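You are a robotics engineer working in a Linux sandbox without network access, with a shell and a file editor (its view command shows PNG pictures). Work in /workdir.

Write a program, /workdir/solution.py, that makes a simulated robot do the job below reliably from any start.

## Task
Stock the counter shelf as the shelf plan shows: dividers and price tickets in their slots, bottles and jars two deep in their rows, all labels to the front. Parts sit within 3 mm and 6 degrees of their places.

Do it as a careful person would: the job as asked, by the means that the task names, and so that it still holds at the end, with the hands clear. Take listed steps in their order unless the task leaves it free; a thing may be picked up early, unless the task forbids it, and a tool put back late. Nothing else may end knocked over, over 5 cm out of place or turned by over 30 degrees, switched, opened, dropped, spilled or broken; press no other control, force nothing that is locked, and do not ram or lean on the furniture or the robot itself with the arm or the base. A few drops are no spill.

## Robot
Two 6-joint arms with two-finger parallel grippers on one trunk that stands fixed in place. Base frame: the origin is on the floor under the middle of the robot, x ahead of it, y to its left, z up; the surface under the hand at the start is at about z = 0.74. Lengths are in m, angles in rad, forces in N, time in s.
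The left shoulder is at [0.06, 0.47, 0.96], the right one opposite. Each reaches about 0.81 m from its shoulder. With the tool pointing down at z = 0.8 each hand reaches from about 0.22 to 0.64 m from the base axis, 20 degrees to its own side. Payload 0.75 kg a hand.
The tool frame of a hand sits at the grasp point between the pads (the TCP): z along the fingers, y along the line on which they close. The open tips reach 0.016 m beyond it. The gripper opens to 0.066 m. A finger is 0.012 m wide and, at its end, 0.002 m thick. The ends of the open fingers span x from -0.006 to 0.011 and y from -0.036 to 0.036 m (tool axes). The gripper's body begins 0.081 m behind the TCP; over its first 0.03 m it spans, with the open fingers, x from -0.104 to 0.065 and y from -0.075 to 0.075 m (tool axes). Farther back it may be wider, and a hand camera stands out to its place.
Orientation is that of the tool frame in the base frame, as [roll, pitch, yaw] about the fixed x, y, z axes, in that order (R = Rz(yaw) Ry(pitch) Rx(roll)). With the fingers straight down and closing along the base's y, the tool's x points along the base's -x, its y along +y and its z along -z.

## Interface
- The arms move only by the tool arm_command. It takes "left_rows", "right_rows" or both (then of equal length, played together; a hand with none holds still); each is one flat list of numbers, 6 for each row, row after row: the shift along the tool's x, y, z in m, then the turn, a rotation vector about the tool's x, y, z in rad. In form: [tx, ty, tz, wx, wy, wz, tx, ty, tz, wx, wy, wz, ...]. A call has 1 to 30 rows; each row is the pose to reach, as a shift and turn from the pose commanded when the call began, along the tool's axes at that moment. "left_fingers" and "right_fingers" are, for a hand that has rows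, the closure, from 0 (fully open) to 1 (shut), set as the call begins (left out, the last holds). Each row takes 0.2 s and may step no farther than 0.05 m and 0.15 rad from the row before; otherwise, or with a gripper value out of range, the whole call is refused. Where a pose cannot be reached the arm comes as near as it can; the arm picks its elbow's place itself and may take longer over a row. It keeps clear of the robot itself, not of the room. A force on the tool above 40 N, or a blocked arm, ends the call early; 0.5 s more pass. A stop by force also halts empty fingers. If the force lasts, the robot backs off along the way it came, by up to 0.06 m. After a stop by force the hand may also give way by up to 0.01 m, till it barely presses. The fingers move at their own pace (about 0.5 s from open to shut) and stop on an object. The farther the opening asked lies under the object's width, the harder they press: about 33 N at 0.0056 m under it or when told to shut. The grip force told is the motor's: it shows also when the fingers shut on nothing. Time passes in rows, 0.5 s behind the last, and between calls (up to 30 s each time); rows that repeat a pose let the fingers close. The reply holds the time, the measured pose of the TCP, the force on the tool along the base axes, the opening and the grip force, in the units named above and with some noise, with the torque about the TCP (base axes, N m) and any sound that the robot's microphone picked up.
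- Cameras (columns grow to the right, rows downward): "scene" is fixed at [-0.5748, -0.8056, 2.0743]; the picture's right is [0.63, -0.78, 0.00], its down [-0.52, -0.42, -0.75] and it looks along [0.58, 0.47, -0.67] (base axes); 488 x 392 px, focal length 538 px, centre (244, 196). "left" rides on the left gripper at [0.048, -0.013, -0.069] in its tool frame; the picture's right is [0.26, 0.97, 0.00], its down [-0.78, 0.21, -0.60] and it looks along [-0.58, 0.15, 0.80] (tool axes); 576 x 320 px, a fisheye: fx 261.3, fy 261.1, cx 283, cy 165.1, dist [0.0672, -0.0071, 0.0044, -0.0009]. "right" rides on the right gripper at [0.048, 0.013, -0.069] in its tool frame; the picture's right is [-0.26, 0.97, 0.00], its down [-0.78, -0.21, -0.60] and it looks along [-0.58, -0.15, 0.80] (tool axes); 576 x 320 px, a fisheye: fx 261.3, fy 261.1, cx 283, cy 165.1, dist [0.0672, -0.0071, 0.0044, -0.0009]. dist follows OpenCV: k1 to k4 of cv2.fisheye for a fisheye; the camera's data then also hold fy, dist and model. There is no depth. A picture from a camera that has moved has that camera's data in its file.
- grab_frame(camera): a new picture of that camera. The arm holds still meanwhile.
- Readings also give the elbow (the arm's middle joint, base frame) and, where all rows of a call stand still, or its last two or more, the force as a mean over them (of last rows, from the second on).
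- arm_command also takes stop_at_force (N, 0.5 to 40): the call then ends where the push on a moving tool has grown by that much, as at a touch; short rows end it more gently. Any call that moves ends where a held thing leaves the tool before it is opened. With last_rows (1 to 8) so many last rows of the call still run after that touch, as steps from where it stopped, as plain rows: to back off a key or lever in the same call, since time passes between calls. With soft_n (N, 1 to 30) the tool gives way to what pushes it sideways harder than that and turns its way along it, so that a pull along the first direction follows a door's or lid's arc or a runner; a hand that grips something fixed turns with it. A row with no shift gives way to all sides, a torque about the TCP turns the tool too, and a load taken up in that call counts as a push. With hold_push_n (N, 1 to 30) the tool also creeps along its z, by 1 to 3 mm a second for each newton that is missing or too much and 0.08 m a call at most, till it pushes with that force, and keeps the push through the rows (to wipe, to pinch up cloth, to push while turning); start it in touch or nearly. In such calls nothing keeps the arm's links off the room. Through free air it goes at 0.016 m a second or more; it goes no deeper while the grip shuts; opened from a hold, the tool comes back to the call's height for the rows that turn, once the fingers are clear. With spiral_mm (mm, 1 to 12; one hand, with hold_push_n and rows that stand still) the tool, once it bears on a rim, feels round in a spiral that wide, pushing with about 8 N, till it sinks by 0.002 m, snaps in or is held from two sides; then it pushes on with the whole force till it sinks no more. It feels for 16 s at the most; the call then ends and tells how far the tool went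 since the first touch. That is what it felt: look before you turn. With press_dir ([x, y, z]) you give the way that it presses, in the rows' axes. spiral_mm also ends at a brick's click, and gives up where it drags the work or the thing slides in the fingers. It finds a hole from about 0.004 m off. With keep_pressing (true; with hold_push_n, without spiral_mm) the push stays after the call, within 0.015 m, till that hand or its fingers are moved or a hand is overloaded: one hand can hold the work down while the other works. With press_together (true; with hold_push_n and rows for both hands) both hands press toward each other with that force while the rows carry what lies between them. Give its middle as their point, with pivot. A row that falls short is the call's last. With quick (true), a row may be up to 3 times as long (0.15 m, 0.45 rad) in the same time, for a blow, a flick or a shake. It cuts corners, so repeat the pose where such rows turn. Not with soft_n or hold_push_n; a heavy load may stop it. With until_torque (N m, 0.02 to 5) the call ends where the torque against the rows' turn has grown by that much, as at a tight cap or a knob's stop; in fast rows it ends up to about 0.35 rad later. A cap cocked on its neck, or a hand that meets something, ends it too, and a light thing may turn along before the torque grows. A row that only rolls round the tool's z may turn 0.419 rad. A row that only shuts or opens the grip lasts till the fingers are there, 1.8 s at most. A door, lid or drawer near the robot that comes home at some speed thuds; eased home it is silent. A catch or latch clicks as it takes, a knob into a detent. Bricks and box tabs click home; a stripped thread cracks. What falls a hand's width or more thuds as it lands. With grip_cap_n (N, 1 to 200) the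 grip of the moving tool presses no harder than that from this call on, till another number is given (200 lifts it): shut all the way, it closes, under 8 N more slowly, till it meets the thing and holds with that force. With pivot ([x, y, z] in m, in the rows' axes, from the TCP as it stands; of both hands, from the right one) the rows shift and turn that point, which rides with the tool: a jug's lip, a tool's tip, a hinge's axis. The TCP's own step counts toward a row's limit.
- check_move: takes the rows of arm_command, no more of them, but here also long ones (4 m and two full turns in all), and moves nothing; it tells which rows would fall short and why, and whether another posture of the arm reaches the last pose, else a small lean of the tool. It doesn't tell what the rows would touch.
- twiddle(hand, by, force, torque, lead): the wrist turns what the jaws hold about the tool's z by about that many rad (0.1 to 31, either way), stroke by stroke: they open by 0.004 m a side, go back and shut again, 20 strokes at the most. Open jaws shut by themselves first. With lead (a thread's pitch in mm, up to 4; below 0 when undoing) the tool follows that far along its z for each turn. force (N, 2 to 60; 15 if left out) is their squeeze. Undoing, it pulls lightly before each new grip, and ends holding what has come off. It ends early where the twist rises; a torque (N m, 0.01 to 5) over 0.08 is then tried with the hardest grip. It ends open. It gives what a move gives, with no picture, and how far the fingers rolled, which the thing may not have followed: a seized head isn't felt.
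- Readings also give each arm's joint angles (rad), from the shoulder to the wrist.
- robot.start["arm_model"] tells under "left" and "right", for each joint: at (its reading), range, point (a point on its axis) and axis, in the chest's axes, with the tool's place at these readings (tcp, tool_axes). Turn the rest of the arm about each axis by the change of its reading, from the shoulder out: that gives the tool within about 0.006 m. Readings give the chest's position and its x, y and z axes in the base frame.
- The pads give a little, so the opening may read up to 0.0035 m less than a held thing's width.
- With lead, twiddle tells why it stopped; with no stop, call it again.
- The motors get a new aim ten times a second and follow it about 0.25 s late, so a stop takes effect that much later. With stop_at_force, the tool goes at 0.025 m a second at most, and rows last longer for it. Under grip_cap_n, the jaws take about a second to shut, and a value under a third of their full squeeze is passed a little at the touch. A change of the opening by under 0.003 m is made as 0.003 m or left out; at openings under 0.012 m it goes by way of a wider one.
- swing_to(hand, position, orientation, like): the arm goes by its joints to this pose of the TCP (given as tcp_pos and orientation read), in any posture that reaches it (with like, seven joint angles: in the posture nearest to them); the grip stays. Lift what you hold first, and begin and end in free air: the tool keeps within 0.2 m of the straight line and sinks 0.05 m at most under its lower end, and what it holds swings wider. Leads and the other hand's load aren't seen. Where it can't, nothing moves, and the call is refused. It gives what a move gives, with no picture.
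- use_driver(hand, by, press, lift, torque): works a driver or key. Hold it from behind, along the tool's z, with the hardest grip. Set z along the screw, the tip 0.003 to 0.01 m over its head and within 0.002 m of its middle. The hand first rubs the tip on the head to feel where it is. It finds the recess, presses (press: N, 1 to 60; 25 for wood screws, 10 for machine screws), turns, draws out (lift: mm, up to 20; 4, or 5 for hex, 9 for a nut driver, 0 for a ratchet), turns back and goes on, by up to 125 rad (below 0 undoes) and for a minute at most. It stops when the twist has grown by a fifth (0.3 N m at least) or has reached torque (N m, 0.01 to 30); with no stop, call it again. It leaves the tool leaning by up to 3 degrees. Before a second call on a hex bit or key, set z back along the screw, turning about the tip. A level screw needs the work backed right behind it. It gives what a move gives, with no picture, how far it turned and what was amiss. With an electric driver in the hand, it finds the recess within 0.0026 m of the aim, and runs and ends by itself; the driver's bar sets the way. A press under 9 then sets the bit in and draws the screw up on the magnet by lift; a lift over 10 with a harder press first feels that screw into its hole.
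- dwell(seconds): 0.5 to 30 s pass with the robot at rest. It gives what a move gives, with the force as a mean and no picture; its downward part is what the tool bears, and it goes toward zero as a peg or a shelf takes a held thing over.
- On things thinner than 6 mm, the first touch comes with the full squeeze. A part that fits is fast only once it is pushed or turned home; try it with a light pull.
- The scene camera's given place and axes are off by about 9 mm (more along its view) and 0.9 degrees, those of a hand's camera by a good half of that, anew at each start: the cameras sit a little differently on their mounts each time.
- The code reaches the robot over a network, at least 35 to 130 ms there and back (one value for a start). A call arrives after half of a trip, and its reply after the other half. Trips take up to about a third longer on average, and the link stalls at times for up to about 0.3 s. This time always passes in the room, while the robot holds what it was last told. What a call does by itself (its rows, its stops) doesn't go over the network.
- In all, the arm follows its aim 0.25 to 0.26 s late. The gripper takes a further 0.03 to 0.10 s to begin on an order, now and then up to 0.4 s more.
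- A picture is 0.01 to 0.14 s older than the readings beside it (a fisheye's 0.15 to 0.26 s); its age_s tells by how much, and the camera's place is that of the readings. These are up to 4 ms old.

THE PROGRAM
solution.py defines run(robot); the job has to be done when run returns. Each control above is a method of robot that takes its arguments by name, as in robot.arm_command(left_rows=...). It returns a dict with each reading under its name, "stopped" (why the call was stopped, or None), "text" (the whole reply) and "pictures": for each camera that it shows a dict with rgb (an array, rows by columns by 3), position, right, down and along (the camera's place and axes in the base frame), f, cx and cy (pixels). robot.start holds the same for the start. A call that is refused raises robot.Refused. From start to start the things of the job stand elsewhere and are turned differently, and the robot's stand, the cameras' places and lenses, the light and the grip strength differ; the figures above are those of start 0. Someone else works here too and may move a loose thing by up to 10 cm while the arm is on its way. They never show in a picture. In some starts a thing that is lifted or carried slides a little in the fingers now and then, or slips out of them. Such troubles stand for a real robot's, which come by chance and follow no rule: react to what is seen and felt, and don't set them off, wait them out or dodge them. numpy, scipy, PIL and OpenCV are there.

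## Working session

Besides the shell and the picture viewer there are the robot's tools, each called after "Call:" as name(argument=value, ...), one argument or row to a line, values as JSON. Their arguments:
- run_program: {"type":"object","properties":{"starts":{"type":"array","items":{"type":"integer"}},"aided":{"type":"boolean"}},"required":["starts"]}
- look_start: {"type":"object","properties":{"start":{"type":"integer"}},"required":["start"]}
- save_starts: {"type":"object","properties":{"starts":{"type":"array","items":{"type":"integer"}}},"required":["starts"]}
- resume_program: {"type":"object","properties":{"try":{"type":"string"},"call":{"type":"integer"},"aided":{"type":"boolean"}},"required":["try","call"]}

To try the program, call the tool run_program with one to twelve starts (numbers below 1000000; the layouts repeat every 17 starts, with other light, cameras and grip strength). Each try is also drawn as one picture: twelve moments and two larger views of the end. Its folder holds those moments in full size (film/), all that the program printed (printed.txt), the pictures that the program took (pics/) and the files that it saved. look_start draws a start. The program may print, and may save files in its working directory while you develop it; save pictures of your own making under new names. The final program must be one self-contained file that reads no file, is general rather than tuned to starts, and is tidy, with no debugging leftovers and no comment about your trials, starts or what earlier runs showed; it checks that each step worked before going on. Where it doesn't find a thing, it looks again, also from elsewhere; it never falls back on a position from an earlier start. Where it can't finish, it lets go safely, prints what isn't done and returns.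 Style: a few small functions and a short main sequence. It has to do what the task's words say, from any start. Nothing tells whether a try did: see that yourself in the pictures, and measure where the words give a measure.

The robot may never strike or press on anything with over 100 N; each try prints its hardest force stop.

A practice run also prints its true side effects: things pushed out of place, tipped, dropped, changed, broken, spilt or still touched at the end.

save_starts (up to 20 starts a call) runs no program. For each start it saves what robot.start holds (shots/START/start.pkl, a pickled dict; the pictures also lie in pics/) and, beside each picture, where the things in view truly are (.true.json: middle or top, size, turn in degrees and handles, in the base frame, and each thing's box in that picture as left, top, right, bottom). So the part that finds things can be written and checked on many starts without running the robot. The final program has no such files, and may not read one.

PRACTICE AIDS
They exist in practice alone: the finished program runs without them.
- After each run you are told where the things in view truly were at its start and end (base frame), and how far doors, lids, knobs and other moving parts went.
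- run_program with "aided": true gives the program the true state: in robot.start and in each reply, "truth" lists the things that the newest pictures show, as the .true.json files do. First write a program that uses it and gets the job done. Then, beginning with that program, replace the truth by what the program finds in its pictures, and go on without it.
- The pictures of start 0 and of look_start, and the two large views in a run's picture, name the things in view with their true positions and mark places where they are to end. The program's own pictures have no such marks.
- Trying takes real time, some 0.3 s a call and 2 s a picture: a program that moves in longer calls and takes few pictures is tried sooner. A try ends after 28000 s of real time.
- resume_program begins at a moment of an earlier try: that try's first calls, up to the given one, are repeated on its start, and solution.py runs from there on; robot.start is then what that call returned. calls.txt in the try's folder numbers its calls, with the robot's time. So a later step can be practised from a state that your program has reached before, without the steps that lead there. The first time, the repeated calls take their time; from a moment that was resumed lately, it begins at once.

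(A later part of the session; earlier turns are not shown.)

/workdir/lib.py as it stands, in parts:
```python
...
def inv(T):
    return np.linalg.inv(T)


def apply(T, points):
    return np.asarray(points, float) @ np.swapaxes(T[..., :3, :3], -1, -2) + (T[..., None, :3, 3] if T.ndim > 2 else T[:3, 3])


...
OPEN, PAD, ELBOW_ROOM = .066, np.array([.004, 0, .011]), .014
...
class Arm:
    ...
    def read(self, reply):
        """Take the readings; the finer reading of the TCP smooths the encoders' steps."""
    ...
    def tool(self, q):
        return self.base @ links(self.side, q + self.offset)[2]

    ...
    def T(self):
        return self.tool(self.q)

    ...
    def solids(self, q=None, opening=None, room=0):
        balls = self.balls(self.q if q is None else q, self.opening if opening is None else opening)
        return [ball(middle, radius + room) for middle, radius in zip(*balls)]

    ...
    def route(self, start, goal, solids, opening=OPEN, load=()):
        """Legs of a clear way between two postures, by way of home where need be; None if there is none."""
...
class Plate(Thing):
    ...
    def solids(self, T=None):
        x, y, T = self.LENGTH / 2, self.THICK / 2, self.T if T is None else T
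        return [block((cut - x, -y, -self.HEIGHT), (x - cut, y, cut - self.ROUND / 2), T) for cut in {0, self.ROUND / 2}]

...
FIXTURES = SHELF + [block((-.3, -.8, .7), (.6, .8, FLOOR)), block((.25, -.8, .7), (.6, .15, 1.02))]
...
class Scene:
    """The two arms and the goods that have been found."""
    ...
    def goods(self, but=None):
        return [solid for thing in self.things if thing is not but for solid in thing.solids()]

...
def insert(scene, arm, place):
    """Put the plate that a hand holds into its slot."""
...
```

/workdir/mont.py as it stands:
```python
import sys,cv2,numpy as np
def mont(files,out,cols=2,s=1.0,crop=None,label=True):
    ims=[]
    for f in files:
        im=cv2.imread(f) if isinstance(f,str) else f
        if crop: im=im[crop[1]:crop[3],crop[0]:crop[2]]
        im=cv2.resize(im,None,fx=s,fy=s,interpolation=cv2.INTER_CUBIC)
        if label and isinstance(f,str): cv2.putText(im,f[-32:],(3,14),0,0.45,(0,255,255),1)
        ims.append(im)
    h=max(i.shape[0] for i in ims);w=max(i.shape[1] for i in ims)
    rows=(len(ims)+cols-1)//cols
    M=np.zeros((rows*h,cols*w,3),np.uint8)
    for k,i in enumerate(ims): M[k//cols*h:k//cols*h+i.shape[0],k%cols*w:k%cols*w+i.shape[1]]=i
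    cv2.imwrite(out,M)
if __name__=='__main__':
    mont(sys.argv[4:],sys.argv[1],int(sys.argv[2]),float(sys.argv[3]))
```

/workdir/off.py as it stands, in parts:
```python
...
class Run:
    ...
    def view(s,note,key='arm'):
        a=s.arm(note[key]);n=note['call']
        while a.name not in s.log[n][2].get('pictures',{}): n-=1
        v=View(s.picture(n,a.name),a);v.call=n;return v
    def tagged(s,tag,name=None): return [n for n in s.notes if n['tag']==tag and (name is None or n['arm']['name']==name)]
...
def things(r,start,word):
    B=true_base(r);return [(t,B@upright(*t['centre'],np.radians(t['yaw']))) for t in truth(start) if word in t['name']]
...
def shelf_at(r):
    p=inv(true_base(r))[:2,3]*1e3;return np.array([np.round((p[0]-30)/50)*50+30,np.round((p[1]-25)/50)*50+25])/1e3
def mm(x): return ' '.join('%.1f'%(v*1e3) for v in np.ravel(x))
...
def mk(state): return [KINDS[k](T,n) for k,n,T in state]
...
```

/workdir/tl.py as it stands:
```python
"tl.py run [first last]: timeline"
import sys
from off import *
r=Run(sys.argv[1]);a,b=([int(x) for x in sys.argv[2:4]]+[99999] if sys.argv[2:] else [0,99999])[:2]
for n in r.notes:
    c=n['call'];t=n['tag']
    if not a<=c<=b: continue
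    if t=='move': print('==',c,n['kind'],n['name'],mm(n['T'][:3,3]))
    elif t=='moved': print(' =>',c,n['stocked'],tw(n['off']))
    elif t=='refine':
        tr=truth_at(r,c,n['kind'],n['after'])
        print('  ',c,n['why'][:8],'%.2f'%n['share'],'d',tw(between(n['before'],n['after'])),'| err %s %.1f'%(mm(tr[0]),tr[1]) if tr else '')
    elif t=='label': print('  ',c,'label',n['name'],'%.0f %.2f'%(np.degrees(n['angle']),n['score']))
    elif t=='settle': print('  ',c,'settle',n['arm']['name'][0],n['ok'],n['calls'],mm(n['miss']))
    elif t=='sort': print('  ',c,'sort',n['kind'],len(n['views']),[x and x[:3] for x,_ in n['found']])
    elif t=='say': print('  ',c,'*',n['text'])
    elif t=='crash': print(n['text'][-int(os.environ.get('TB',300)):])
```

Call:
run_program(
  starts=[34,42,47,44,38,37],
  aided=true,
)

```text
start 34: the program ran to its end; ended at 801 s after 321 calls; force stops 0; side effects: promo ticket tandoori is still touched; picture: runs/018_start34/film.png
truly, at the start (base frame, m): shelf divider middle [0.411, 0.341, 0.778], turned 13.0 degrees; shelf divider middle [0.42, 0.304, 0.778], turned 13.0 degrees; shelf divider middle [0.429, 0.267, 0.778], turned 13.0 degrees; shelf divider middle [0.437, 0.23, 0.778], turned 13.0 degrees; herb price ticket middle [0.378, 0.078, 0.772], turned -98.0 degrees; cheese price ticket middle [0.366, -0.004, 0.772], turned -98.0 degrees; coriander price ticket middle [0.354, -0.087, 0.772], turned -98.0 degrees; tandoori price ticket middle [0.343, -0.169, 0.772], turned -98.0 degrees; coriander sauce bottle middle [0.619, 0.32, 0.842], turned -69.0 degrees; coriander sauce bottle middle [0.6, 0.247, 0.842], turned -114.0 degrees; coriander sauce bottle middle [0.692, 0.301, 0.842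], turned -154.0 degrees; coriander sauce bottle middle [0.673, 0.228, 0.842], turned -84.0 degrees; herb dip jar middle [0.382, -0.296, 0.788], turned -136.0 degrees; tandoori dip jar middle [0.359, -0.377, 0.788], turned -91.0 degrees; cheese dip jar middle [0.464, -0.319, 0.788], turned -66.0 degrees; herb dip jar middle [0.441, -0.4, 0.788], turned -101.0 degrees
truly, at the end (base frame, m): shelf divider middle [0.52, 0.095, 0.788], turned 0.0 degrees; shelf divider middle [0.52, 0.015, 0.788], turned 0.0 degrees; shelf divider middle [0.52, -0.065, 0.788], turned 180.0 degrees; shelf divider middle [0.52, -0.145, 0.788], turned 180.0 degrees; herb price ticket middle [0.378, 0.078, 0.772], turned -98.0 degrees; cheese price ticket middle [0.366, -0.004, 0.772], turned -98.0 degrees; coriander price ticket middle [0.355, -0.087, 0.772], turned -98.0 degrees; tandoori price ticket middle [0.236, -0.469, 1.035], turned 0.0 degrees; coriander sauce bottle middle [0.619, 0.32, 0.842], turned -69.0 degrees; coriander sauce bottle middle [0.6, 0.247, 0.842], turned -114.0 degrees; coriander sauce bottle middle [0.692, 0.301, 0.842], turned -154.0 degrees; coriander sauce bottle middle [0.673, 0.228, 0.842], turned -84.0 degrees; herb dip jar middle [0.382, -0.296, 0.788], turned -136.0 degrees; tandoori dip jar middle [0.359, -0.377, 0.788], turned -91.0 degrees; cheese dip jar middle [0.464, -0.319, 0.788], turned -66.0 degrees; herb dip jar middle [0.441, -0.4, 0.788], turned -101.0 degrees
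263 tandoori ticket does not go into its slot
274 tandoori ticket is not seen where it should be
279 left arm finds no place to look from
283 left arm finds no clear way
287 left arm finds no clear way
289 left arm finds no clear way
291 left arm finds no clear way
293 left arm finds no clear way
295 left arm finds no clear way
297 left arm finds no clear way
299 left arm finds no clear way
301 left arm finds no clear way
303 left arm finds no clear way
305 left arm finds no clear way
307 left arm finds no clear way
309 left arm finds no clear way
311 left arm finds no clear way
313 left arm finds no clear way
315 left arm finds no clear way
317 left arm finds no clear way
318 left arm finds no place to look from
320 left arm finds no place to look from
D+ D+ D+ D+ T- T- T- T- T- T- T- T- T- T- T- T- T- T- T- T- T- T- T- T- B-
AttributeError: 'NoneType' object has no attribute 'failures'

start 42: the program ran to its end; ended at 2082 s after 1001 calls; force stops 2, the hardest at 40 N; side effects: promo coriander broken; picture: runs/018_start42/film.png
truly, at the start (base frame, m): shelf divider middle [0.404, 0.333, 0.778], turned 12.0 degrees; shelf divider middle [0.412, 0.296, 0.778], turned 12.0 degrees; shelf divider middle [0.42, 0.259, 0.778], turned 12.0 degrees; shelf divider middle [0.429, 0.221, 0.778], turned 12.0 degrees; herb price ticket middle [0.38, 0.082, 0.772], turned -91.0 degrees; cheese price ticket middle [0.379, -0.001, 0.772], turned -91.0 degrees; coriander price ticket middle [0.378, -0.084, 0.772], turned -91.0 degrees; tandoori price ticket middle [0.376, -0.167, 0.772], turned -91.0 degrees; coriander sauce bottle middle [0.6, 0.351, 0.842], turned -61.0 degrees; coriander sauce bottle middle [0.592, 0.275, 0.842], turned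 -106.0 degrees; coriander sauce bottle middle [0.676, 0.342, 0.842], turned -146.0 degrees; coriander sauce bottle middle [0.667, 0.267, 0.842], turned -76.0 degrees; herb dip jar middle [0.406, -0.31, 0.788], turned -139.0 degrees; tandoori dip jar middle [0.379, -0.389, 0.788], turned -94.0 degrees; cheese dip jar middle [0.486, -0.337, 0.788], turned -69.0 degrees; herb dip jar middle [0.459, -0.416, 0.788], turned -104.0 degrees
truly, at the end (base frame, m): shelf divider middle [0.57, 0.094, 0.788], turned -180.0 degrees; shelf divider middle [0.57, 0.015, 0.788], turned 0.0 degrees; shelf divider middle [0.57, -0.065, 0.788], turned -180.0 degrees; shelf divider middle [0.57, -0.145, 0.788], turned -180.0 degrees; herb price ticket middle [0.49, -0.104, 0.794], turned -90.0 degrees; cheese price ticket middle [0.49, -0.185, 0.794], turned -90.0 degrees; coriander price ticket middle [0.49, 0.095, 0.794], turned -90.0 degrees; tandoori price ticket middle [0.49, -0.025, 0.794], turned -90.0 degrees; coriander sauce bottle middle [0.616, 0.12, 0.868], turned -91.0 degrees; coriander sauce bottle middle [0.605, 0.057, 0.868], turned -89.0 degrees; coriander sauce bottle middle [-7.977, 4.845, -59.905], turned 65.0 degrees; coriander sauce bottle middle [0.535, 0.055, 0.868], turned -90.0 degrees; herb dip jar middle [0.605, -0.104, 0.814], turned -88.0 degrees; tandoori dip jar middle [0.604, -0.025, 0.814], turned -88.0 degrees; cheese dip jar middle [0.605, -0.185, 0.814], turned -89.0 degrees; herb dip jar middle [0.536, -0.106, 0.814], turned -88.0 degrees
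629 coriander bottle is not seen where it should be
635 coriander bottle is not seen where it should be
641 coriander bottle is not seen where it should be
647 coriander bottle is not seen where it should be
STOP 661 stopped in row 8 (left hand): the force on the tool passed its limit at 40 N (the readings
661 left arm has stopped: stopped in row 8 (left hand): the force on t
668 coriander bottle is not seen where it should be
675 coriander bottle is not seen where it should be
STOP 693 stopped in row 2 (left hand): the force on the tool passed its limit at 40 N (the readings
693 left arm has stopped: stopped in row 2 (left hand): the force on t
700 coriander bottle is not seen where it should be
706 coriander bottle is not seen where it should be
723 left arm finds no clear way
D+ D+ D+ D+ T+ T+ T+ T+ B+ B+ B- B- B- B- B- B+ B- B- B- B- B- B- B- B- B- B- B- B- J- J- J- J+ J- J+ J+ J+ J+ J+

start 47: the program ran to its end; ended at 1674 s after 760 calls; force stops 0; side effects: none; picture: runs/018_start47/film.png
truly, at the start (base frame, m): shelf divider middle [0.366, 0.268, 0.778], turned 9.0 degrees; shelf divider middle [0.372, 0.231, 0.778], turned 9.0 degrees; shelf divider middle [0.378, 0.193, 0.778], turned 9.0 degrees; shelf divider middle [0.384, 0.156, 0.778], turned 9.0 degrees; herb price ticket middle [0.309, 0.054, 0.772], turned -92.0 degrees; cheese price ticket middle [0.307, -0.029, 0.772], turned -92.0 degrees; coriander price ticket middle [0.305, -0.112, 0.772], turned -92.0 degrees; tandoori price ticket middle [0.302, -0.195, 0.772], turned -92.0 degrees; coriander sauce bottle middle [0.611, 0.285, 0.842], turned -71.0 degrees; coriander sauce bottle middle [0.59, 0.212, 0.842], turned -116.0 degrees; coriander sauce bottle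 middle [0.684, 0.264, 0.842], turned -156.0 degrees; coriander sauce bottle middle [0.662, 0.191, 0.842], turned -86.0 degrees; herb dip jar middle [0.466, -0.373, 0.788], turned -141.0 degrees; tandoori dip jar middle [0.436, -0.451, 0.788], turned -96.0 degrees; cheese dip jar middle [0.546, -0.403, 0.788], turned -71.0 degrees; herb dip jar middle [0.516, -0.482, 0.788], turned -106.0 degrees
truly, at the end (base frame, m): shelf divider middle [0.52, 0.043, 0.788], turned 0.0 degrees; shelf divider middle [0.52, -0.035, 0.788], turned 0.0 degrees; shelf divider middle [0.52, -0.115, 0.788], turned 180.0 degrees; shelf divider middle [0.52, -0.195, 0.788], turned -180.0 degrees; herb price ticket middle [0.44, -0.155, 0.794], turned -90.0 degrees; cheese price ticket middle [0.44, -0.235, 0.794], turned -90.0 degrees; coriander price ticket middle [0.44, 0.041, 0.8], turned -90.0 degrees; tandoori price ticket middle [0.44, -0.075, 0.794], turned -90.0 degrees; coriander sauce bottle middle [0.551, 0.056, 0.87], turned -81.0 degrees; coriander sauce bottle middle [0.555, 0.005, 0.868], turned -89.0 degrees; coriander sauce bottle middle [0.458, 0.097, 0.811], turned -87.0 degrees; coriander sauce bottle middle [0.486, 0.004, 0.868], turned -88.0 degrees; herb dip jar middle [0.554, -0.154, 0.814], turned -91.0 degrees; tandoori dip jar middle [0.557, -0.075, 0.814], turned -88.0 degrees; cheese dip jar middle [0.556, -0.235, 0.814], turned -88.0 degrees; herb dip jar middle [0.484, -0.156, 0.814], turned -91.0 degrees
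440 coriander bottle is not seen where it should be
447 coriander bottle is not seen where it should be
454 coriander bottle is not seen where it should be
475 coriander bottle is not seen where it should be
D+ D+ D+ D+ T+ T+ T+ T+ B+ B+ B+ B- B- B- B- J+ J- J+ J+ J+ J+ J- J+

start 44: the program ran to its end; ended at 1116 s after 458 calls; force stops 1, the hardest at 40 N; side effects: promo coriander is still touched; picture: runs/018_start44/film.png
truly, at the start (base frame, m): shelf divider middle [0.477, 0.423, 0.778], turned -16.0 degrees; shelf divider middle [0.466, 0.387, 0.778], turned -16.0 degrees; shelf divider middle [0.455, 0.35, 0.778], turned -16.0 degrees; shelf divider middle [0.445, 0.314, 0.778], turned -16.0 degrees; herb price ticket middle [0.444, 0.184, 0.772], turned -87.0 degrees; cheese price ticket middle [0.449, 0.102, 0.772], turned -87.0 degrees; coriander price ticket middle [0.454, 0.019, 0.772], turned -87.0 degrees; tandoori price ticket middle [0.459, -0.064, 0.772], turned -87.0 degrees; coriander sauce bottle middle [0.748, 0.378, 0.842], turned -58.0 degrees; coriander sauce bottle middle [0.744, 0.302, 0.842], turned -103.0 degrees; coriander sauce bottle middle [0.824, 0.374, 0.842], turned -143.0 degrees; coriander sauce bottle middle [0.82, 0.298, 0.842], turned -73.0 degrees; herb dip jar middle [0.486, -0.253, 0.788], turned -127.0 degrees; tandoori dip jar middle [0.476, -0.337, 0.788], turned -82.0 degrees; cheese dip jar middle [0.57, -0.264, 0.788], turned -57.0 degrees; herb dip jar middle [0.56, -0.347, 0.788], turned -92.0 degrees
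truly, at the end (base frame, m): shelf divider middle [0.62, -0.095, 0.788], turned -180.0 degrees; shelf divider middle [0.62, -0.015, 0.788], turned -180.0 degrees; shelf divider middle [0.62, 0.065, 0.788], turned 0.0 degrees; shelf divider middle [0.62, 0.145, 0.788], turned -180.0 degrees; herb price ticket middle [0.54, -0.055, 0.794], turned -90.0 degrees; cheese price ticket middle [0.54, -0.135, 0.794], turned -90.0 degrees; coriander price ticket middle [0.54, 0.145, 0.794], turned -90.0 degrees; tandoori price ticket middle [0.54, 0.025, 0.794], turned -90.0 degrees; coriander sauce bottle middle [0.748, 0.378, 0.842], turned -58.0 degrees; coriander sauce bottle middle [0.359, 0.332, 1.316], turned -130.0 degrees; coriander sauce bottle middle [0.824, 0.374, 0.842], turned -143.0 degrees; coriander sauce bottle middle [0.82, 0.298, 0.842], turned -73.0 degrees; herb dip jar middle [0.486, -0.253, 0.788], turned -127.0 degrees; tandoori dip jar middle [0.476, -0.337, 0.788], turned -82.0 degrees; cheese dip jar middle [0.57, -0.264, 0.788], turned -57.0 degrees; herb dip jar middle [0.56, -0.347, 0.788], turned -92.0 degrees
414 coriander bottle is not seen where it should be
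STOP 417 stopped in row 5 (left hand): the arm was blocked; the commanded pose is now the measured 
417 left arm has stopped: stopped in row 5 (left hand): the arm was bl
STOP 437 stopped in row 2 (left hand): the force on the tool passed its limit at 40 N (the readings
437 left arm has stopped: stopped in row 2 (left hand): the force on t
444 left arm does not reach that far
446 left arm finds no clear way
447 left arm finds no clear way
448 left arm finds no clear way
449 left arm finds no clear way
450 left arm finds no clear way
451 left arm finds no clear way
452 left arm finds no clear way
453 left arm finds no clear way
454 left arm finds no clear way
455 left arm finds no clear way
456 left arm finds no clear way
457 left arm finds no clear way
D+ D+ D+ D+ T+ T+ T+ T+ B- B- B- B- B- B- B- B- B- B- B- B- B- B- B- B-
<run_path>.Trouble: the left arm does not reach that far

start 38: the program ran to its end; ended at 2376 s after 1158 calls; force stops 0; side effects: none; picture: runs/018_start38/film.png
truly, at the start (base frame, m): shelf divider middle [0.391, 0.252, 0.778], turned 2.0 degrees; shelf divider middle [0.393, 0.214, 0.778], turned 2.0 degrees; shelf divider middle [0.394, 0.176, 0.778], turned 2.0 degrees; shelf divider middle [0.396, 0.138, 0.778], turned 2.0 degrees; herb price ticket middle [0.35, -0.027, 0.772], turned -89.0 degrees; cheese price ticket middle [0.351, -0.11, 0.772], turned -89.0 degrees; coriander price ticket middle [0.352, -0.193, 0.772], turned -89.0 degrees; tandoori price ticket middle [0.353, -0.276, 0.772], turned -89.0 degrees; coriander sauce bottle middle [0.565, 0.231, 0.842], turned -66.0 degrees; coriander sauce bottle middle [0.55, 0.156, 0.842], turned -111.0 degrees; coriander sauce bottle middle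 [0.639, 0.216, 0.842], turned -151.0 degrees; coriander sauce bottle middle [0.624, 0.142, 0.842], turned -81.0 degrees; herb dip jar middle [0.505, -0.405, 0.788], turned -143.0 degrees; tandoori dip jar middle [0.472, -0.482, 0.788], turned -98.0 degrees; cheese dip jar middle [0.583, -0.438, 0.788], turned -73.0 degrees; herb dip jar middle [0.55, -0.515, 0.788], turned -108.0 degrees
truly, at the end (base frame, m): shelf divider middle [0.57, -0.005, 0.788], turned 0.0 degrees; shelf divider middle [0.57, -0.085, 0.788], turned 180.0 degrees; shelf divider middle [0.57, -0.165, 0.788], turned 180.0 degrees; shelf divider middle [0.57, -0.245, 0.788], turned 180.0 degrees; herb price ticket middle [0.49, -0.205, 0.794], turned -90.0 degrees; cheese price ticket middle [0.49, -0.285, 0.794], turned -90.0 degrees; coriander price ticket middle [0.49, -0.005, 0.794], turned -90.0 degrees; tandoori price ticket middle [0.49, -0.125, 0.794], turned -90.0 degrees; coriander sauce bottle middle [0.604, -0.044, 0.868], turned -91.0 degrees; coriander sauce bottle middle [0.857, -0.041, 0.763], turned -90.0 degrees; coriander sauce bottle middle [0.536, -0.045, 0.868], turned -89.0 degrees; coriander sauce bottle middle [0.607, 0.034, 0.868], turned -89.0 degrees; herb dip jar middle [0.605, -0.206, 0.814], turned -91.0 degrees; tandoori dip jar middle [0.606, -0.125, 0.814], turned -90.0 degrees; cheese dip jar middle [0.604, -0.285, 0.814], turned -90.0 degrees; herb dip jar middle [0.534, -0.206, 0.814], turned -89.0 degrees
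STOP 401 stopped in row 9 (left hand): the held thing left the tool; the commanded pose is now the 
401 left arm has stopped: stopped in row 9 (left hand): the held thing
D+ D+ D+ D+ T+ T+ T+ T+ B- B- B+ B- B- B- B- B- B+ B- B- B- B- B- B- B+ J+ J+ J- J+ J+ J+ J- J+

start 37: the program ran to its end; ended at 2174 s after 1087 calls; force stops 0; side effects: none; picture: runs/018_start37/film.png
truly, at the start (base frame, m): shelf divider middle [0.418, 0.457, 0.778], turned 0.0 degrees; shelf divider middle [0.417, 0.419, 0.778], turned 0.0 degrees; shelf divider middle [0.417, 0.381, 0.778], turned 0.0 degrees; shelf divider middle [0.417, 0.343, 0.778], turned 0.0 degrees; herb price ticket middle [0.309, 0.169, 0.772], turned -75.0 degrees; cheese price ticket middle [0.329, 0.088, 0.772], turned -75.0 degrees; coriander price ticket middle [0.35, 0.008, 0.772], turned -75.0 degrees; tandoori price ticket middle [0.371, -0.072, 0.772], turned -75.0 degrees; coriander sauce bottle middle [0.565, 0.456, 0.842], turned -63.0 degrees; coriander sauce bottle middle [0.555, 0.381, 0.842], turned -108.0 degrees; coriander sauce bottle middle [0.64, 0.446, 0.842], turned -148.0 degrees; coriander sauce bottle middle [0.63, 0.371, 0.842], turned -78.0 degrees; herb dip jar middle [0.407, -0.211, 0.788], turned -139.0 degrees; tandoori dip jar middle [0.379, -0.29, 0.788], turned -94.0 degrees; cheese dip jar middle [0.487, -0.239, 0.788], turned -69.0 degrees; herb dip jar middle [0.459, -0.318, 0.788], turned -104.0 degrees
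truly, at the end (base frame, m): shelf divider middle [0.52, 0.195, 0.788], turned 0.0 degrees; shelf divider middle [0.52, -0.045, 0.788], turned 180.0 degrees; shelf divider middle [0.52, 0.035, 0.788], turned 0.0 degrees; shelf divider middle [0.52, 0.115, 0.788], turned 0.0 degrees; herb price ticket middle [0.44, -0.005, 0.794], turned -90.0 degrees; cheese price ticket middle [0.44, -0.085, 0.794], turned -90.0 degrees; coriander price ticket middle [0.44, 0.195, 0.794], turned -90.0 degrees; tandoori price ticket middle [0.44, 0.075, 0.794], turned -90.0 degrees; coriander sauce bottle middle [0.555, 0.236, 0.868], turned -88.0 degrees; coriander sauce bottle middle [0.554, 0.155, 0.868], turned -89.0 degrees; coriander sauce bottle middle [0.485, 0.235, 0.868], turned -89.0 degrees; coriander sauce bottle middle [0.486, 0.156, 0.868], turned -88.0 degrees; herb dip jar middle [0.556, -0.004, 0.814], turned -88.0 degrees; tandoori dip jar middle [0.555, 0.075, 0.814], turned -87.0 degrees; cheese dip jar middle [0.555, -0.087, 0.814], turned -90.0 degrees; herb dip jar middle [0.486, -0.005, 0.814], turned -89.0 degrees
STOP 436 stopped in row 11 (left hand): the held thing left the tool; the commanded pose is now the
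436 left arm has stopped: stopped in row 11 (left hand): the held thin
901 cheese jar is not seen where it should be
969 cheese jar is not seen where it should be
D+ D+ D+ D+ T+ T+ T+ T+ B- B- B- B- B- B+ B- B+ B- B- B- B+ B+ J+ J+ J+ J- J- J- J- J- J+ J+ J+
```

```bash
cd /workdir && export OMP_NUM_THREADS=1 OPENBLAS_NUM_THREADS=1; cat > tmp/u5.py <<'E'
"per call: opening, grip force, truth of nearest container"
import sys;sys.path.insert(0,'/workdir')
from off import *
r=Run(sys.argv[1]);a,b=map(int,sys.argv[2:4]);h=sys.argv[4] if sys.argv[4:] else 'left';sh=shelf_at(r)
arm=r.arm({k:v for k,v in r.tagged('cal',h)[-1]['arm'].items() if k!='partner'})
for i in range(a,min(b+1,len(r.log))):
    nm,args,rep=r.log[i]
    if 'refused' in rep: print(i,rep);continue
    if h+'_rows' not in args and args.get('hand')!=h: continue
    arm.read(rep);T=arm.T;pad=apply(T,PAD);L=rep.get('truth') or []
    t=min(L,key=lambda t:np.linalg.norm(np.array(t['centre'])-(*sh,0)-pad+Z*(.087 if 'bottle' in t['name'] else .03)),default=None)
    print(i,len(args.get(h+'_rows',[]))//6,'pad',mm(pad),'tilt %.0f'%np.degrees(np.arccos(-T[2,2])),'op %.1f f %.0f'%(rep[h+'_opening']*1e3,rep[h+'_finger_force']),'F',rep[h+'_force'][2],t and (t['name'][-6:],mm(np.array(t['centre'])-(*sh,0)-pad),t.get('tilt')),(rep.get('stopped') or '')[:60],rep.get('sound') or '')
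E
python3 tmp/u5.py 018_start38 393 403; python3 tmp/u5.py 018_start37 428 438;python3 tmp/u5.py 018_start44 404 420; python3 tmp/u5.py 018_start47 430 447;python3 tmp/u5.py 018_start42 618 636; python3 -c "
from off import *
r=Run('018_start38');print(r.log[401][2]['text']);print(r.log[401][2]['truth'][0])"
```

```text
394 11 pad 119.5 81.9 1028.3 tilt 78 op 28.9 f 30 F -3.0 ('bottle', '17.5 -2.9 -92.3', 8)  
395 9 pad 118.0 78.6 1026.7 tilt 83 op 28.9 f 30 F 15.7 ('bottle', '18.0 -1.6 -91.7', 9)  
396 5 pad 117.8 77.8 1026.5 tilt 84 op 28.9 f 30 F 17.4 ('bottle', '17.2 -1.8 -91.5', 9)  
397 9 pad 115.9 77.5 1024.6 tilt 84 op 28.9 f 30 F 22.7 ('bottle', '18.1 -1.5 -89.6', 10)  
398 9 pad 117.0 79.3 1024.5 tilt 83 op 28.9 f 30 F 25.2 ('bottle', '18.0 -2.3 -89.5', 9)  
399 10 pad 116.4 79.0 1023.6 tilt 83 op 29.3 f 30 F 26.6 ('bottle', '17.6 -2.0 -88.6', 10)  
400 10 pad 117.8 79.7 1018.4 tilt 82 op 28.9 f 30 F 25.7 ('bottle', '17.2 -2.7 -83.4', 9)  
401 9 pad 122.6 92.2 922.7 tilt 74 op 0.0 f 23 F 1.3 ('ivider', '-32.6 27.8 -134.7', 0) stopped in row 9 (left hand): the held thing left the tool;  
402 2 pad 122.4 92.5 921.9 tilt 74 op 16.0 f 0 F 0.2 ('ivider', '-32.4 27.5 -133.9', 0)  
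403 9 pad 86.7 116.8 919.3 tilt 71 op 16.0 f 0 F -2.7 ('ivider', '3.3 3.2 -131.3', 0)  
430 2 pad 96.5 76.5 1003.8 tilt 39 op 47.5 f 0 F -1.2 ('bottle', '27.5 0.5 -135.8', 0)  
431 3 pad 97.0 75.8 1006.4 tilt 40 op 47.5 f 0 F 1.5 ('bottle', '27.0 1.2 -138.4', 0)  
433 6 pad 121.8 77.3 953.8 tilt 40 op 47.5 f 0 F -0.8 ('bottle', '2.2 -0.3 -85.8', 0)  
434 2 pad 122.1 77.1 954.0 tilt 40 op 47.5 f 0 F -0.6 ('bottle', '1.9 -0.1 -86.0', 0)  
435 2 pad 122.8 76.8 954.4 tilt 40 op 28.3 f 34 F 0.0 ('bottle', '2.2 0.2 -86.4', 0)  
436 15 pad 124.2 79.1 1013.7 tilt 41 op 0.0 f 25 F 0.0 ('bottle', '1.8 -0.1 -145.7', 0) stopped in row 11 (left hand): the held thing left the tool; 
437 2 pad 124.2 79.1 1013.6 tilt 41 op 16.0 f 0 F 1.7 ('bottle', '1.8 -0.1 -145.6', 0)  
438 9 pad 94.0 79.7 1077.0 tilt 43 op 16.0 f 0 F -3.8 ('bottle', '32.0 -0.7 -209.0', 0)  
404 6 pad 213.7 277.8 929.1 tilt 50 op 47.5 f 0 F 0.5 ('bottle', '0.3 -0.8 -87.1', 0)  
405 2 pad 214.1 277.4 929.4 tilt 50 op 47.5 f 0 F 0.7 ('bottle', '-0.1 -0.4 -87.4', 0)  
406 2 pad 214.7 277.2 929.5 tilt 50 op 28.4 f 22 F 0.6 ('bottle', '0.3 -0.2 -87.5', 0)  
407 16 pad 214.2 275.7 994.5 tilt 50 op 28.8 f 22 F -6.4 ('bottle', '-0.2 0.3 -87.5', 0)  
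408 30 pad 63.7 261.0 1083.6 tilt 46 op 28.8 f 22 F -5.0 ('bottle', '62.3 -13.0 -61.6', 47)  
409 30 pad 44.3 220.0 1080.1 tilt 46 op 28.4 f 22 F -2.6 ('bottle', '32.7 18.0 -81.1', 24)  
410 30 pad 25.1 168.5 1094.2 tilt 49 op 28.4 f 22 F -4.1 ('bottle', '21.9 -22.5 -88.2', 20)  
411 16 pad 125.0 79.9 1029.3 tilt 51 op 28.4 f 22 F -2.8 ('bottle', '23.0 -4.9 -91.3', 14)  
415 9 pad 124.6 79.9 1052.0 tilt 50 op 28.4 f 22 F -5.7 ('bottle', '21.4 -3.9 -91.0', 13)  
417 14 pad 88.9 86.5 1002.1 tilt 43 op 28.4 f 22 F -2.6 ('bottle', '18.1 0.5 -92.1', 10) stopped in row 5 (left hand): the arm was blocked; the comma 
418 8 pad 89.1 87.2 1029.2 tilt 43 op 28.4 f 22 F -6.7 ('bottle', '17.9 0.8 -91.2', 10)  
419 0 pad 88.9 86.9 1017.5 tilt 42 op 28.4 f 22 F -2.2 ('bottle', '17.1 2.1 -92.5', 9)  
420 15 pad 125.8 80.6 1028.9 tilt 51 op 28.4 f 22 F -2.2 ('bottle', '24.2 -5.6 -89.9', 15)  
430 8 pad 252.3 338.8 927.6 tilt 40 op 47.6 f 0 F 2.0 ('bottle', '1.7 0.2 -85.6', 0)  
431 9 pad 252.6 339.7 929.0 tilt 40 op 47.6 f 0 F 1.0 ('bottle', '1.4 -0.7 -87.0', 0)  
432 2 pad 252.5 339.3 929.1 tilt 40 op 28.5 f 34 F 4.0 ('bottle', '1.5 -1.3 -87.1', 0)  
433 16 pad 253.9 338.2 1001.3 tilt 41 op 28.5 f 33 F -6.3 ('bottle', '2.1 -1.2 -87.3', 1)  
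434 30 pad 50.4 331.3 1091.9 tilt 27 op 28.5 f 33 F -1.7 ('bottle', '57.6 21.7 -61.9', 45)  
435 30 pad 1.6 305.7 1087.0 tilt 24 op 28.5 f 33 F -3.1 ('bottle', '31.4 14.3 -82.0', 22)  
436 30 pad 21.5 203.1 1056.8 tilt 40 op 28.5 f 33 F -5.8 ('bottle', '47.5 16.9 -73.8', 34)  
437 5 pad 52.3 158.9 1020.0 tilt 40 op 28.5 f 33 F -5.9 ('bottle', '47.7 16.1 -73.0', 34)  
441 8 pad 53.3 158.7 1050.3 tilt 40 op 28.5 f 33 F -5.5 ('bottle', '46.7 16.3 -73.3', 34)  
443 4 pad 52.2 159.5 1018.9 tilt 40 op 28.5 f 34 F -1.7 ('bottle', '45.8 17.5 -73.9', 33)  
618 2 pad 59.7 184.8 1006.6 tilt 40 op 48.4 f 0 F -2.7 ('bottle', '-3.7 -25.8 -138.6', 0)  
620 6 pad 56.0 158.7 954.7 tilt 40 op 48.4 f 0 F 1.8 ('bottle', '-0.0 0.3 -86.7', 0)  
621 2 pad 55.8 158.7 954.3 tilt 40 op 48.4 f 0 F 1.4 ('bottle', '0.2 0.3 -86.3', 0)  
622 2 pad 55.7 158.3 954.2 tilt 40 op 28.6 f 32 F 5.3 ('bottle', '0.3 -0.3 -86.2', 0)  
623 16 pad 55.2 155.8 1021.7 tilt 40 op 28.6 f 33 F -5.4 ('bottle', '-0.2 -0.8 -86.7', 1)  
624 30 pad -66.4 228.1 1048.3 tilt 16 op 28.6 f 33 F -5.4 ('bottle', '34.4 -20.1 -76.3', 28)  
625 30 pad -36.8 255.6 1067.6 tilt 28 op 28.6 f 33 F -2.0 ('bottle', '23.8 -10.6 -82.6', 18)  
626 20 pad 55.3 160.2 1020.5 tilt 40 op 28.6 f 33 F -6.7 ('bottle', '25.7 12.8 -81.5', 19)  
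630 8 pad 55.4 160.1 1051.4 tilt 40 op 28.6 f 33 F -6.8 ('bottle', '25.6 11.9 -81.4', 19)  
632 4 pad 54.9 158.9 1015.6 tilt 39 op 28.6 f 33 F -2.7 ('bottle', '24.1 12.1 -81.6', 19)  
636 8 pad 55.1 159.6 1050.6 tilt 40 op 28.6 f 33 F -6.7 ('bottle', '25.9 12.4 -81.6', 19)  
time: 955.9
left_tcp_pos: [0.5811, -0.0396, 0.9198]
left_orientation: [-2.958, -1.297, -0.564]
left_force: [1.2, -1.0, 1.3]
left_ft_torque: [-0.01, 0.01, 0.07]
left_opening: 0.0
left_finger_force: 23.2
left_joint angles: [0.909, 0.951, 0.0, 1.005, -1.705, 0.52, -1.312]
left_elbow: [0.231, 0.25, 1.086]
right_tcp_pos: [0.5651, -0.132, 0.9904]
right_orientation: [1.924, 0.047, 2.861]
right_force: [-2.0, -0.4, 1.2]
right_ft_torque: [-0.01, 0.02, 0.02]
right_opening: 0.0655
right_finger_force: 0.0
right_joint angles: [0.339, 0.539, 0.0, 1.468, 1.47, 0.86, -0.333]
right_elbow: [0.2539, -0.4018, 1.187]
left joints allow a turn about the tool's z of: [1.745, -4.363]
chest position: [-0.0, -0.0001, 0.96]
chest axes: [[1.0, 0.0, 0.0], [0.0, 1.0, 0.0], [0.0, 0.0, 1.0]]
stopped in row 9 (left hand): the held thing left the tool; the commanded pose is now the measured one
{'name': 'shelf divider', 'centre': [0.57, -0.005, 0.788], 'size': [0.124, 0.004, 0.064], 'yaw': 0.0, 'tilt': 0, 'foot_top_z': [0.756, 0.82]}
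```

```bash
cd /workdir && export OMP_NUM_THREADS=1 OPENBLAS_NUM_THREADS=1; cat >> off.py <<'E'
def scene_at(r,call):
    "offline scene as of the last look at or before this call, with the arms as at this call"
    n=[n for n in r.tagged('look') if n['call']<=call][-1];sc=Scene(r);sc.things=mk(n['things'])
    for a in sc.arms:
        st=n['arm'] if n['arm']['name']==a.name else n['arm']['partner'];vars(a).update({k:v for k,v in st.items() if k!='partner'})
        a.open_view=r.view([x for x in r.tagged('look',a.name) if x['why']=='calibrate'][-1])
    for m in r.notes:
        if n['call']<=m['call']<=call and m['tag']=='refine':
            sc.things[m['index']].T=m['after']
    for m in r.tagged('follow'):
        if m['call']<=call:
            a=sc.arms[m['name']=='right'];a.q,a.target,a.command=m['q'],m['target'],m['command']
    return sc
E
cat > tmp/u6.py <<'E'
import sys;sys.path.insert(0,'/workdir')
from off import *
for run,c in ('018_start44',406),('018_start47',432),('018_start42',622),('018_start38',386):
    r=Run(run);c=[n['call'] for n in r.tagged('follow') if n['call']<=c+1 and n['load']=='Bottle' and not r.tagged('follow')[r.tagged('follow').index(n)-1]['load']][-1] if 0 else c
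    F=r.tagged('follow');k=[i for i,n in enumerate(F) if n['load']=='Bottle' and not F[i-1]['load'] and n['call']<=c+2][-1]
    sc=scene_at(r,F[k-1]['call']);a=sc.arms[0];t=min(sc.things,key=lambda t:np.linalg.norm(t.T[:3,3]-a.T[:3,3]));a.hold=inv(a.T)@t.T;a.load=t
    nxt=[n for n in F[k+1:] if n['name']=='left'][0]
    print(run,[n['text'] for n in r.tagged('say') if n['call']<=c and 'pick' in n['text']][-1],F[k]['target'].round(2),nxt['target'].round(2))
    legs=a.route(F[k]['target'],nxt['target'],FIXTURES+sc.goods(t),.028,t.solids(a.hold))
    for leg in legs or []:
        T=a.tool(leg)@a.hold;print('   ',leg[0].round(2),leg[-1].round(2),mm(T[-1,:3,3]),'max tilt %.0f'%np.degrees(np.arccos(T[:,2,2].min().clip(-1,1))))
E
python3 tmp/u6.py; TB=10 python3 tl.py 018_start34 222 280
```

```text
018_start44 pick l tilt 50 heading -29 cam over [0.18 0.78 0.81 0.33 0.77 2.61] [ 0.65  0.76  0.77 -0.45  0.84 -2.64]
    [0.18 0.78 0.81 0.33 0.77 2.61] [0.18 0.22 1.4  0.34 0.75 2.6 ] 84.6 298.7 1110.0 max tilt 0
    [0.18 0.22 1.4  0.34 0.75 2.6 ] [ 0.65  0.22  1.4  -0.48  0.77 -2.6 ] 22.5 155.7 1109.9 max tilt 95
    [ 0.65  0.22  1.4  -0.48  0.77 -2.6 ] [ 0.65  0.76  0.77 -0.45  0.84 -2.64] 125.5 79.6 1031.1 max tilt 0
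018_start47 pick l tilt 40 heading -49 cam over [0.21 0.73 0.81 0.42 1.08 2.3 ] [ 0.99  0.64  0.9  -0.73  1.45 -1.85]
    [0.21 0.73 0.81 0.42 1.08 2.3 ] [0.21 0.09 1.39 0.41 1.12 2.33] 97.9 368.8 1132.9 max tilt 0
    [0.21 0.09 1.39 0.41 1.12 2.33] [ 0.99  0.09  1.39 -0.73  1.48 -1.88] -24.2 276.3 1132.9 max tilt 61
    [ 0.99  0.09  1.39 -0.73  1.48 -1.88] [ 0.99  0.64  0.9  -0.73  1.45 -1.85] 55.1 160.2 1031.1 max tilt 0
018_start42 pick l tilt 40 heading -95 cam over [0.4  0.64 0.88 0.64 1.42 1.82] [ 0.85  0.65  0.89 -0.7   1.42 -1.83]
    [0.4  0.64 0.88 0.64 1.42 1.82] [0.4  0.17 1.39 0.64 1.39 1.8 ] -53.7 203.5 1106.0 max tilt 0
    [0.4  0.17 1.39 0.64 1.39 1.8 ] [ 0.85  0.16  1.39 -0.7   1.41 -1.82] -24.7 250.6 1105.9 max tilt 51
    [ 0.85  0.16  1.39 -0.7   1.41 -1.82] [ 0.85  0.65  0.89 -0.7   1.42 -1.83] 55.1 160.6 1030.9 max tilt 0
018_start38 pick l tilt 70 heading -41 cam over [0.51 0.26 1.91 2.42 0.29 0.55] [ 0.91  0.91  0.71 -1.04  0.61 -2.06]
    [0.51 0.26 1.91 2.42 0.29 0.55] [ 0.47 -0.12  1.87  0.88  0.28  2.13] 20.6 325.3 1156.0 max tilt 0
    [ 0.47 -0.12  1.87  0.88  0.28  2.13] [ 0.98  0.61  0.83 -0.93  0.76 -2.22] 63.3 101.5 1155.9 max tilt 128
    [ 0.98  0.61  0.83 -0.93  0.76 -2.22] [ 0.91  0.91  0.71 -1.04  0.61 -2.06] 125.1 79.0 1031.0 max tilt 0
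   223 inspect 0.95 d 1.7 0.4 -3.0/0.1 -0.5 -0.0 | err 1.4 0.2 0.0 0.3
   227 settle r True 3 -0.5 -0.0 -1.2
   234 * slide r False 11
   239 inspect 0.82 d 0.1 0.5 3.2/0.2 0.2 0.0 | err 0.2 -0.4 0.3 -0.0
   244 settle r False 4 -1.6 -0.9 -2.0
   249 * slide r False 10
   254 inspect 0.95 d 0.8 0.8 0.1/0.2 0.3 0.1 | err -0.7 -0.4 0.4 0.1
   259 settle r False 4 -0.6 -0.1 -1.2
   262 * slide r False 8
 => 263 False 2.4 3.4 56.9/0.6 -7.2 -0.3
   263 * TROUBLE the tandoori ticket does not go into its slot @move_plate>insert
== 264 Ticket tandoori 12.1 -3.9 900.7
   269 inspect 0.83 d 0.5 0.4 0.5/0.2 -0.0 -0.0 | err 2.0 -0.8 0.0 0.1
   274 take 0.35 d -0.0 -0.0 0.0/-0.0 -0.0 0.0 | err 3.0 -0.8 -3.0 0.1
 => 274 False -25.1 -118.0 134.0/0.4 0.2 0.1
   274 * TROUBLE the tandoori ticket is not seen where it should be @move_plate>hand_over>take>refine
== 277 Ticket tandoori -108.9 25.7 988.8
 => 279 False -26.9 -118.9 131.8/-0.2 -0.0 0.1
   279 * TROUBLE the left arm finds no place to look from @move_plate>hand_over>inspect>face
```

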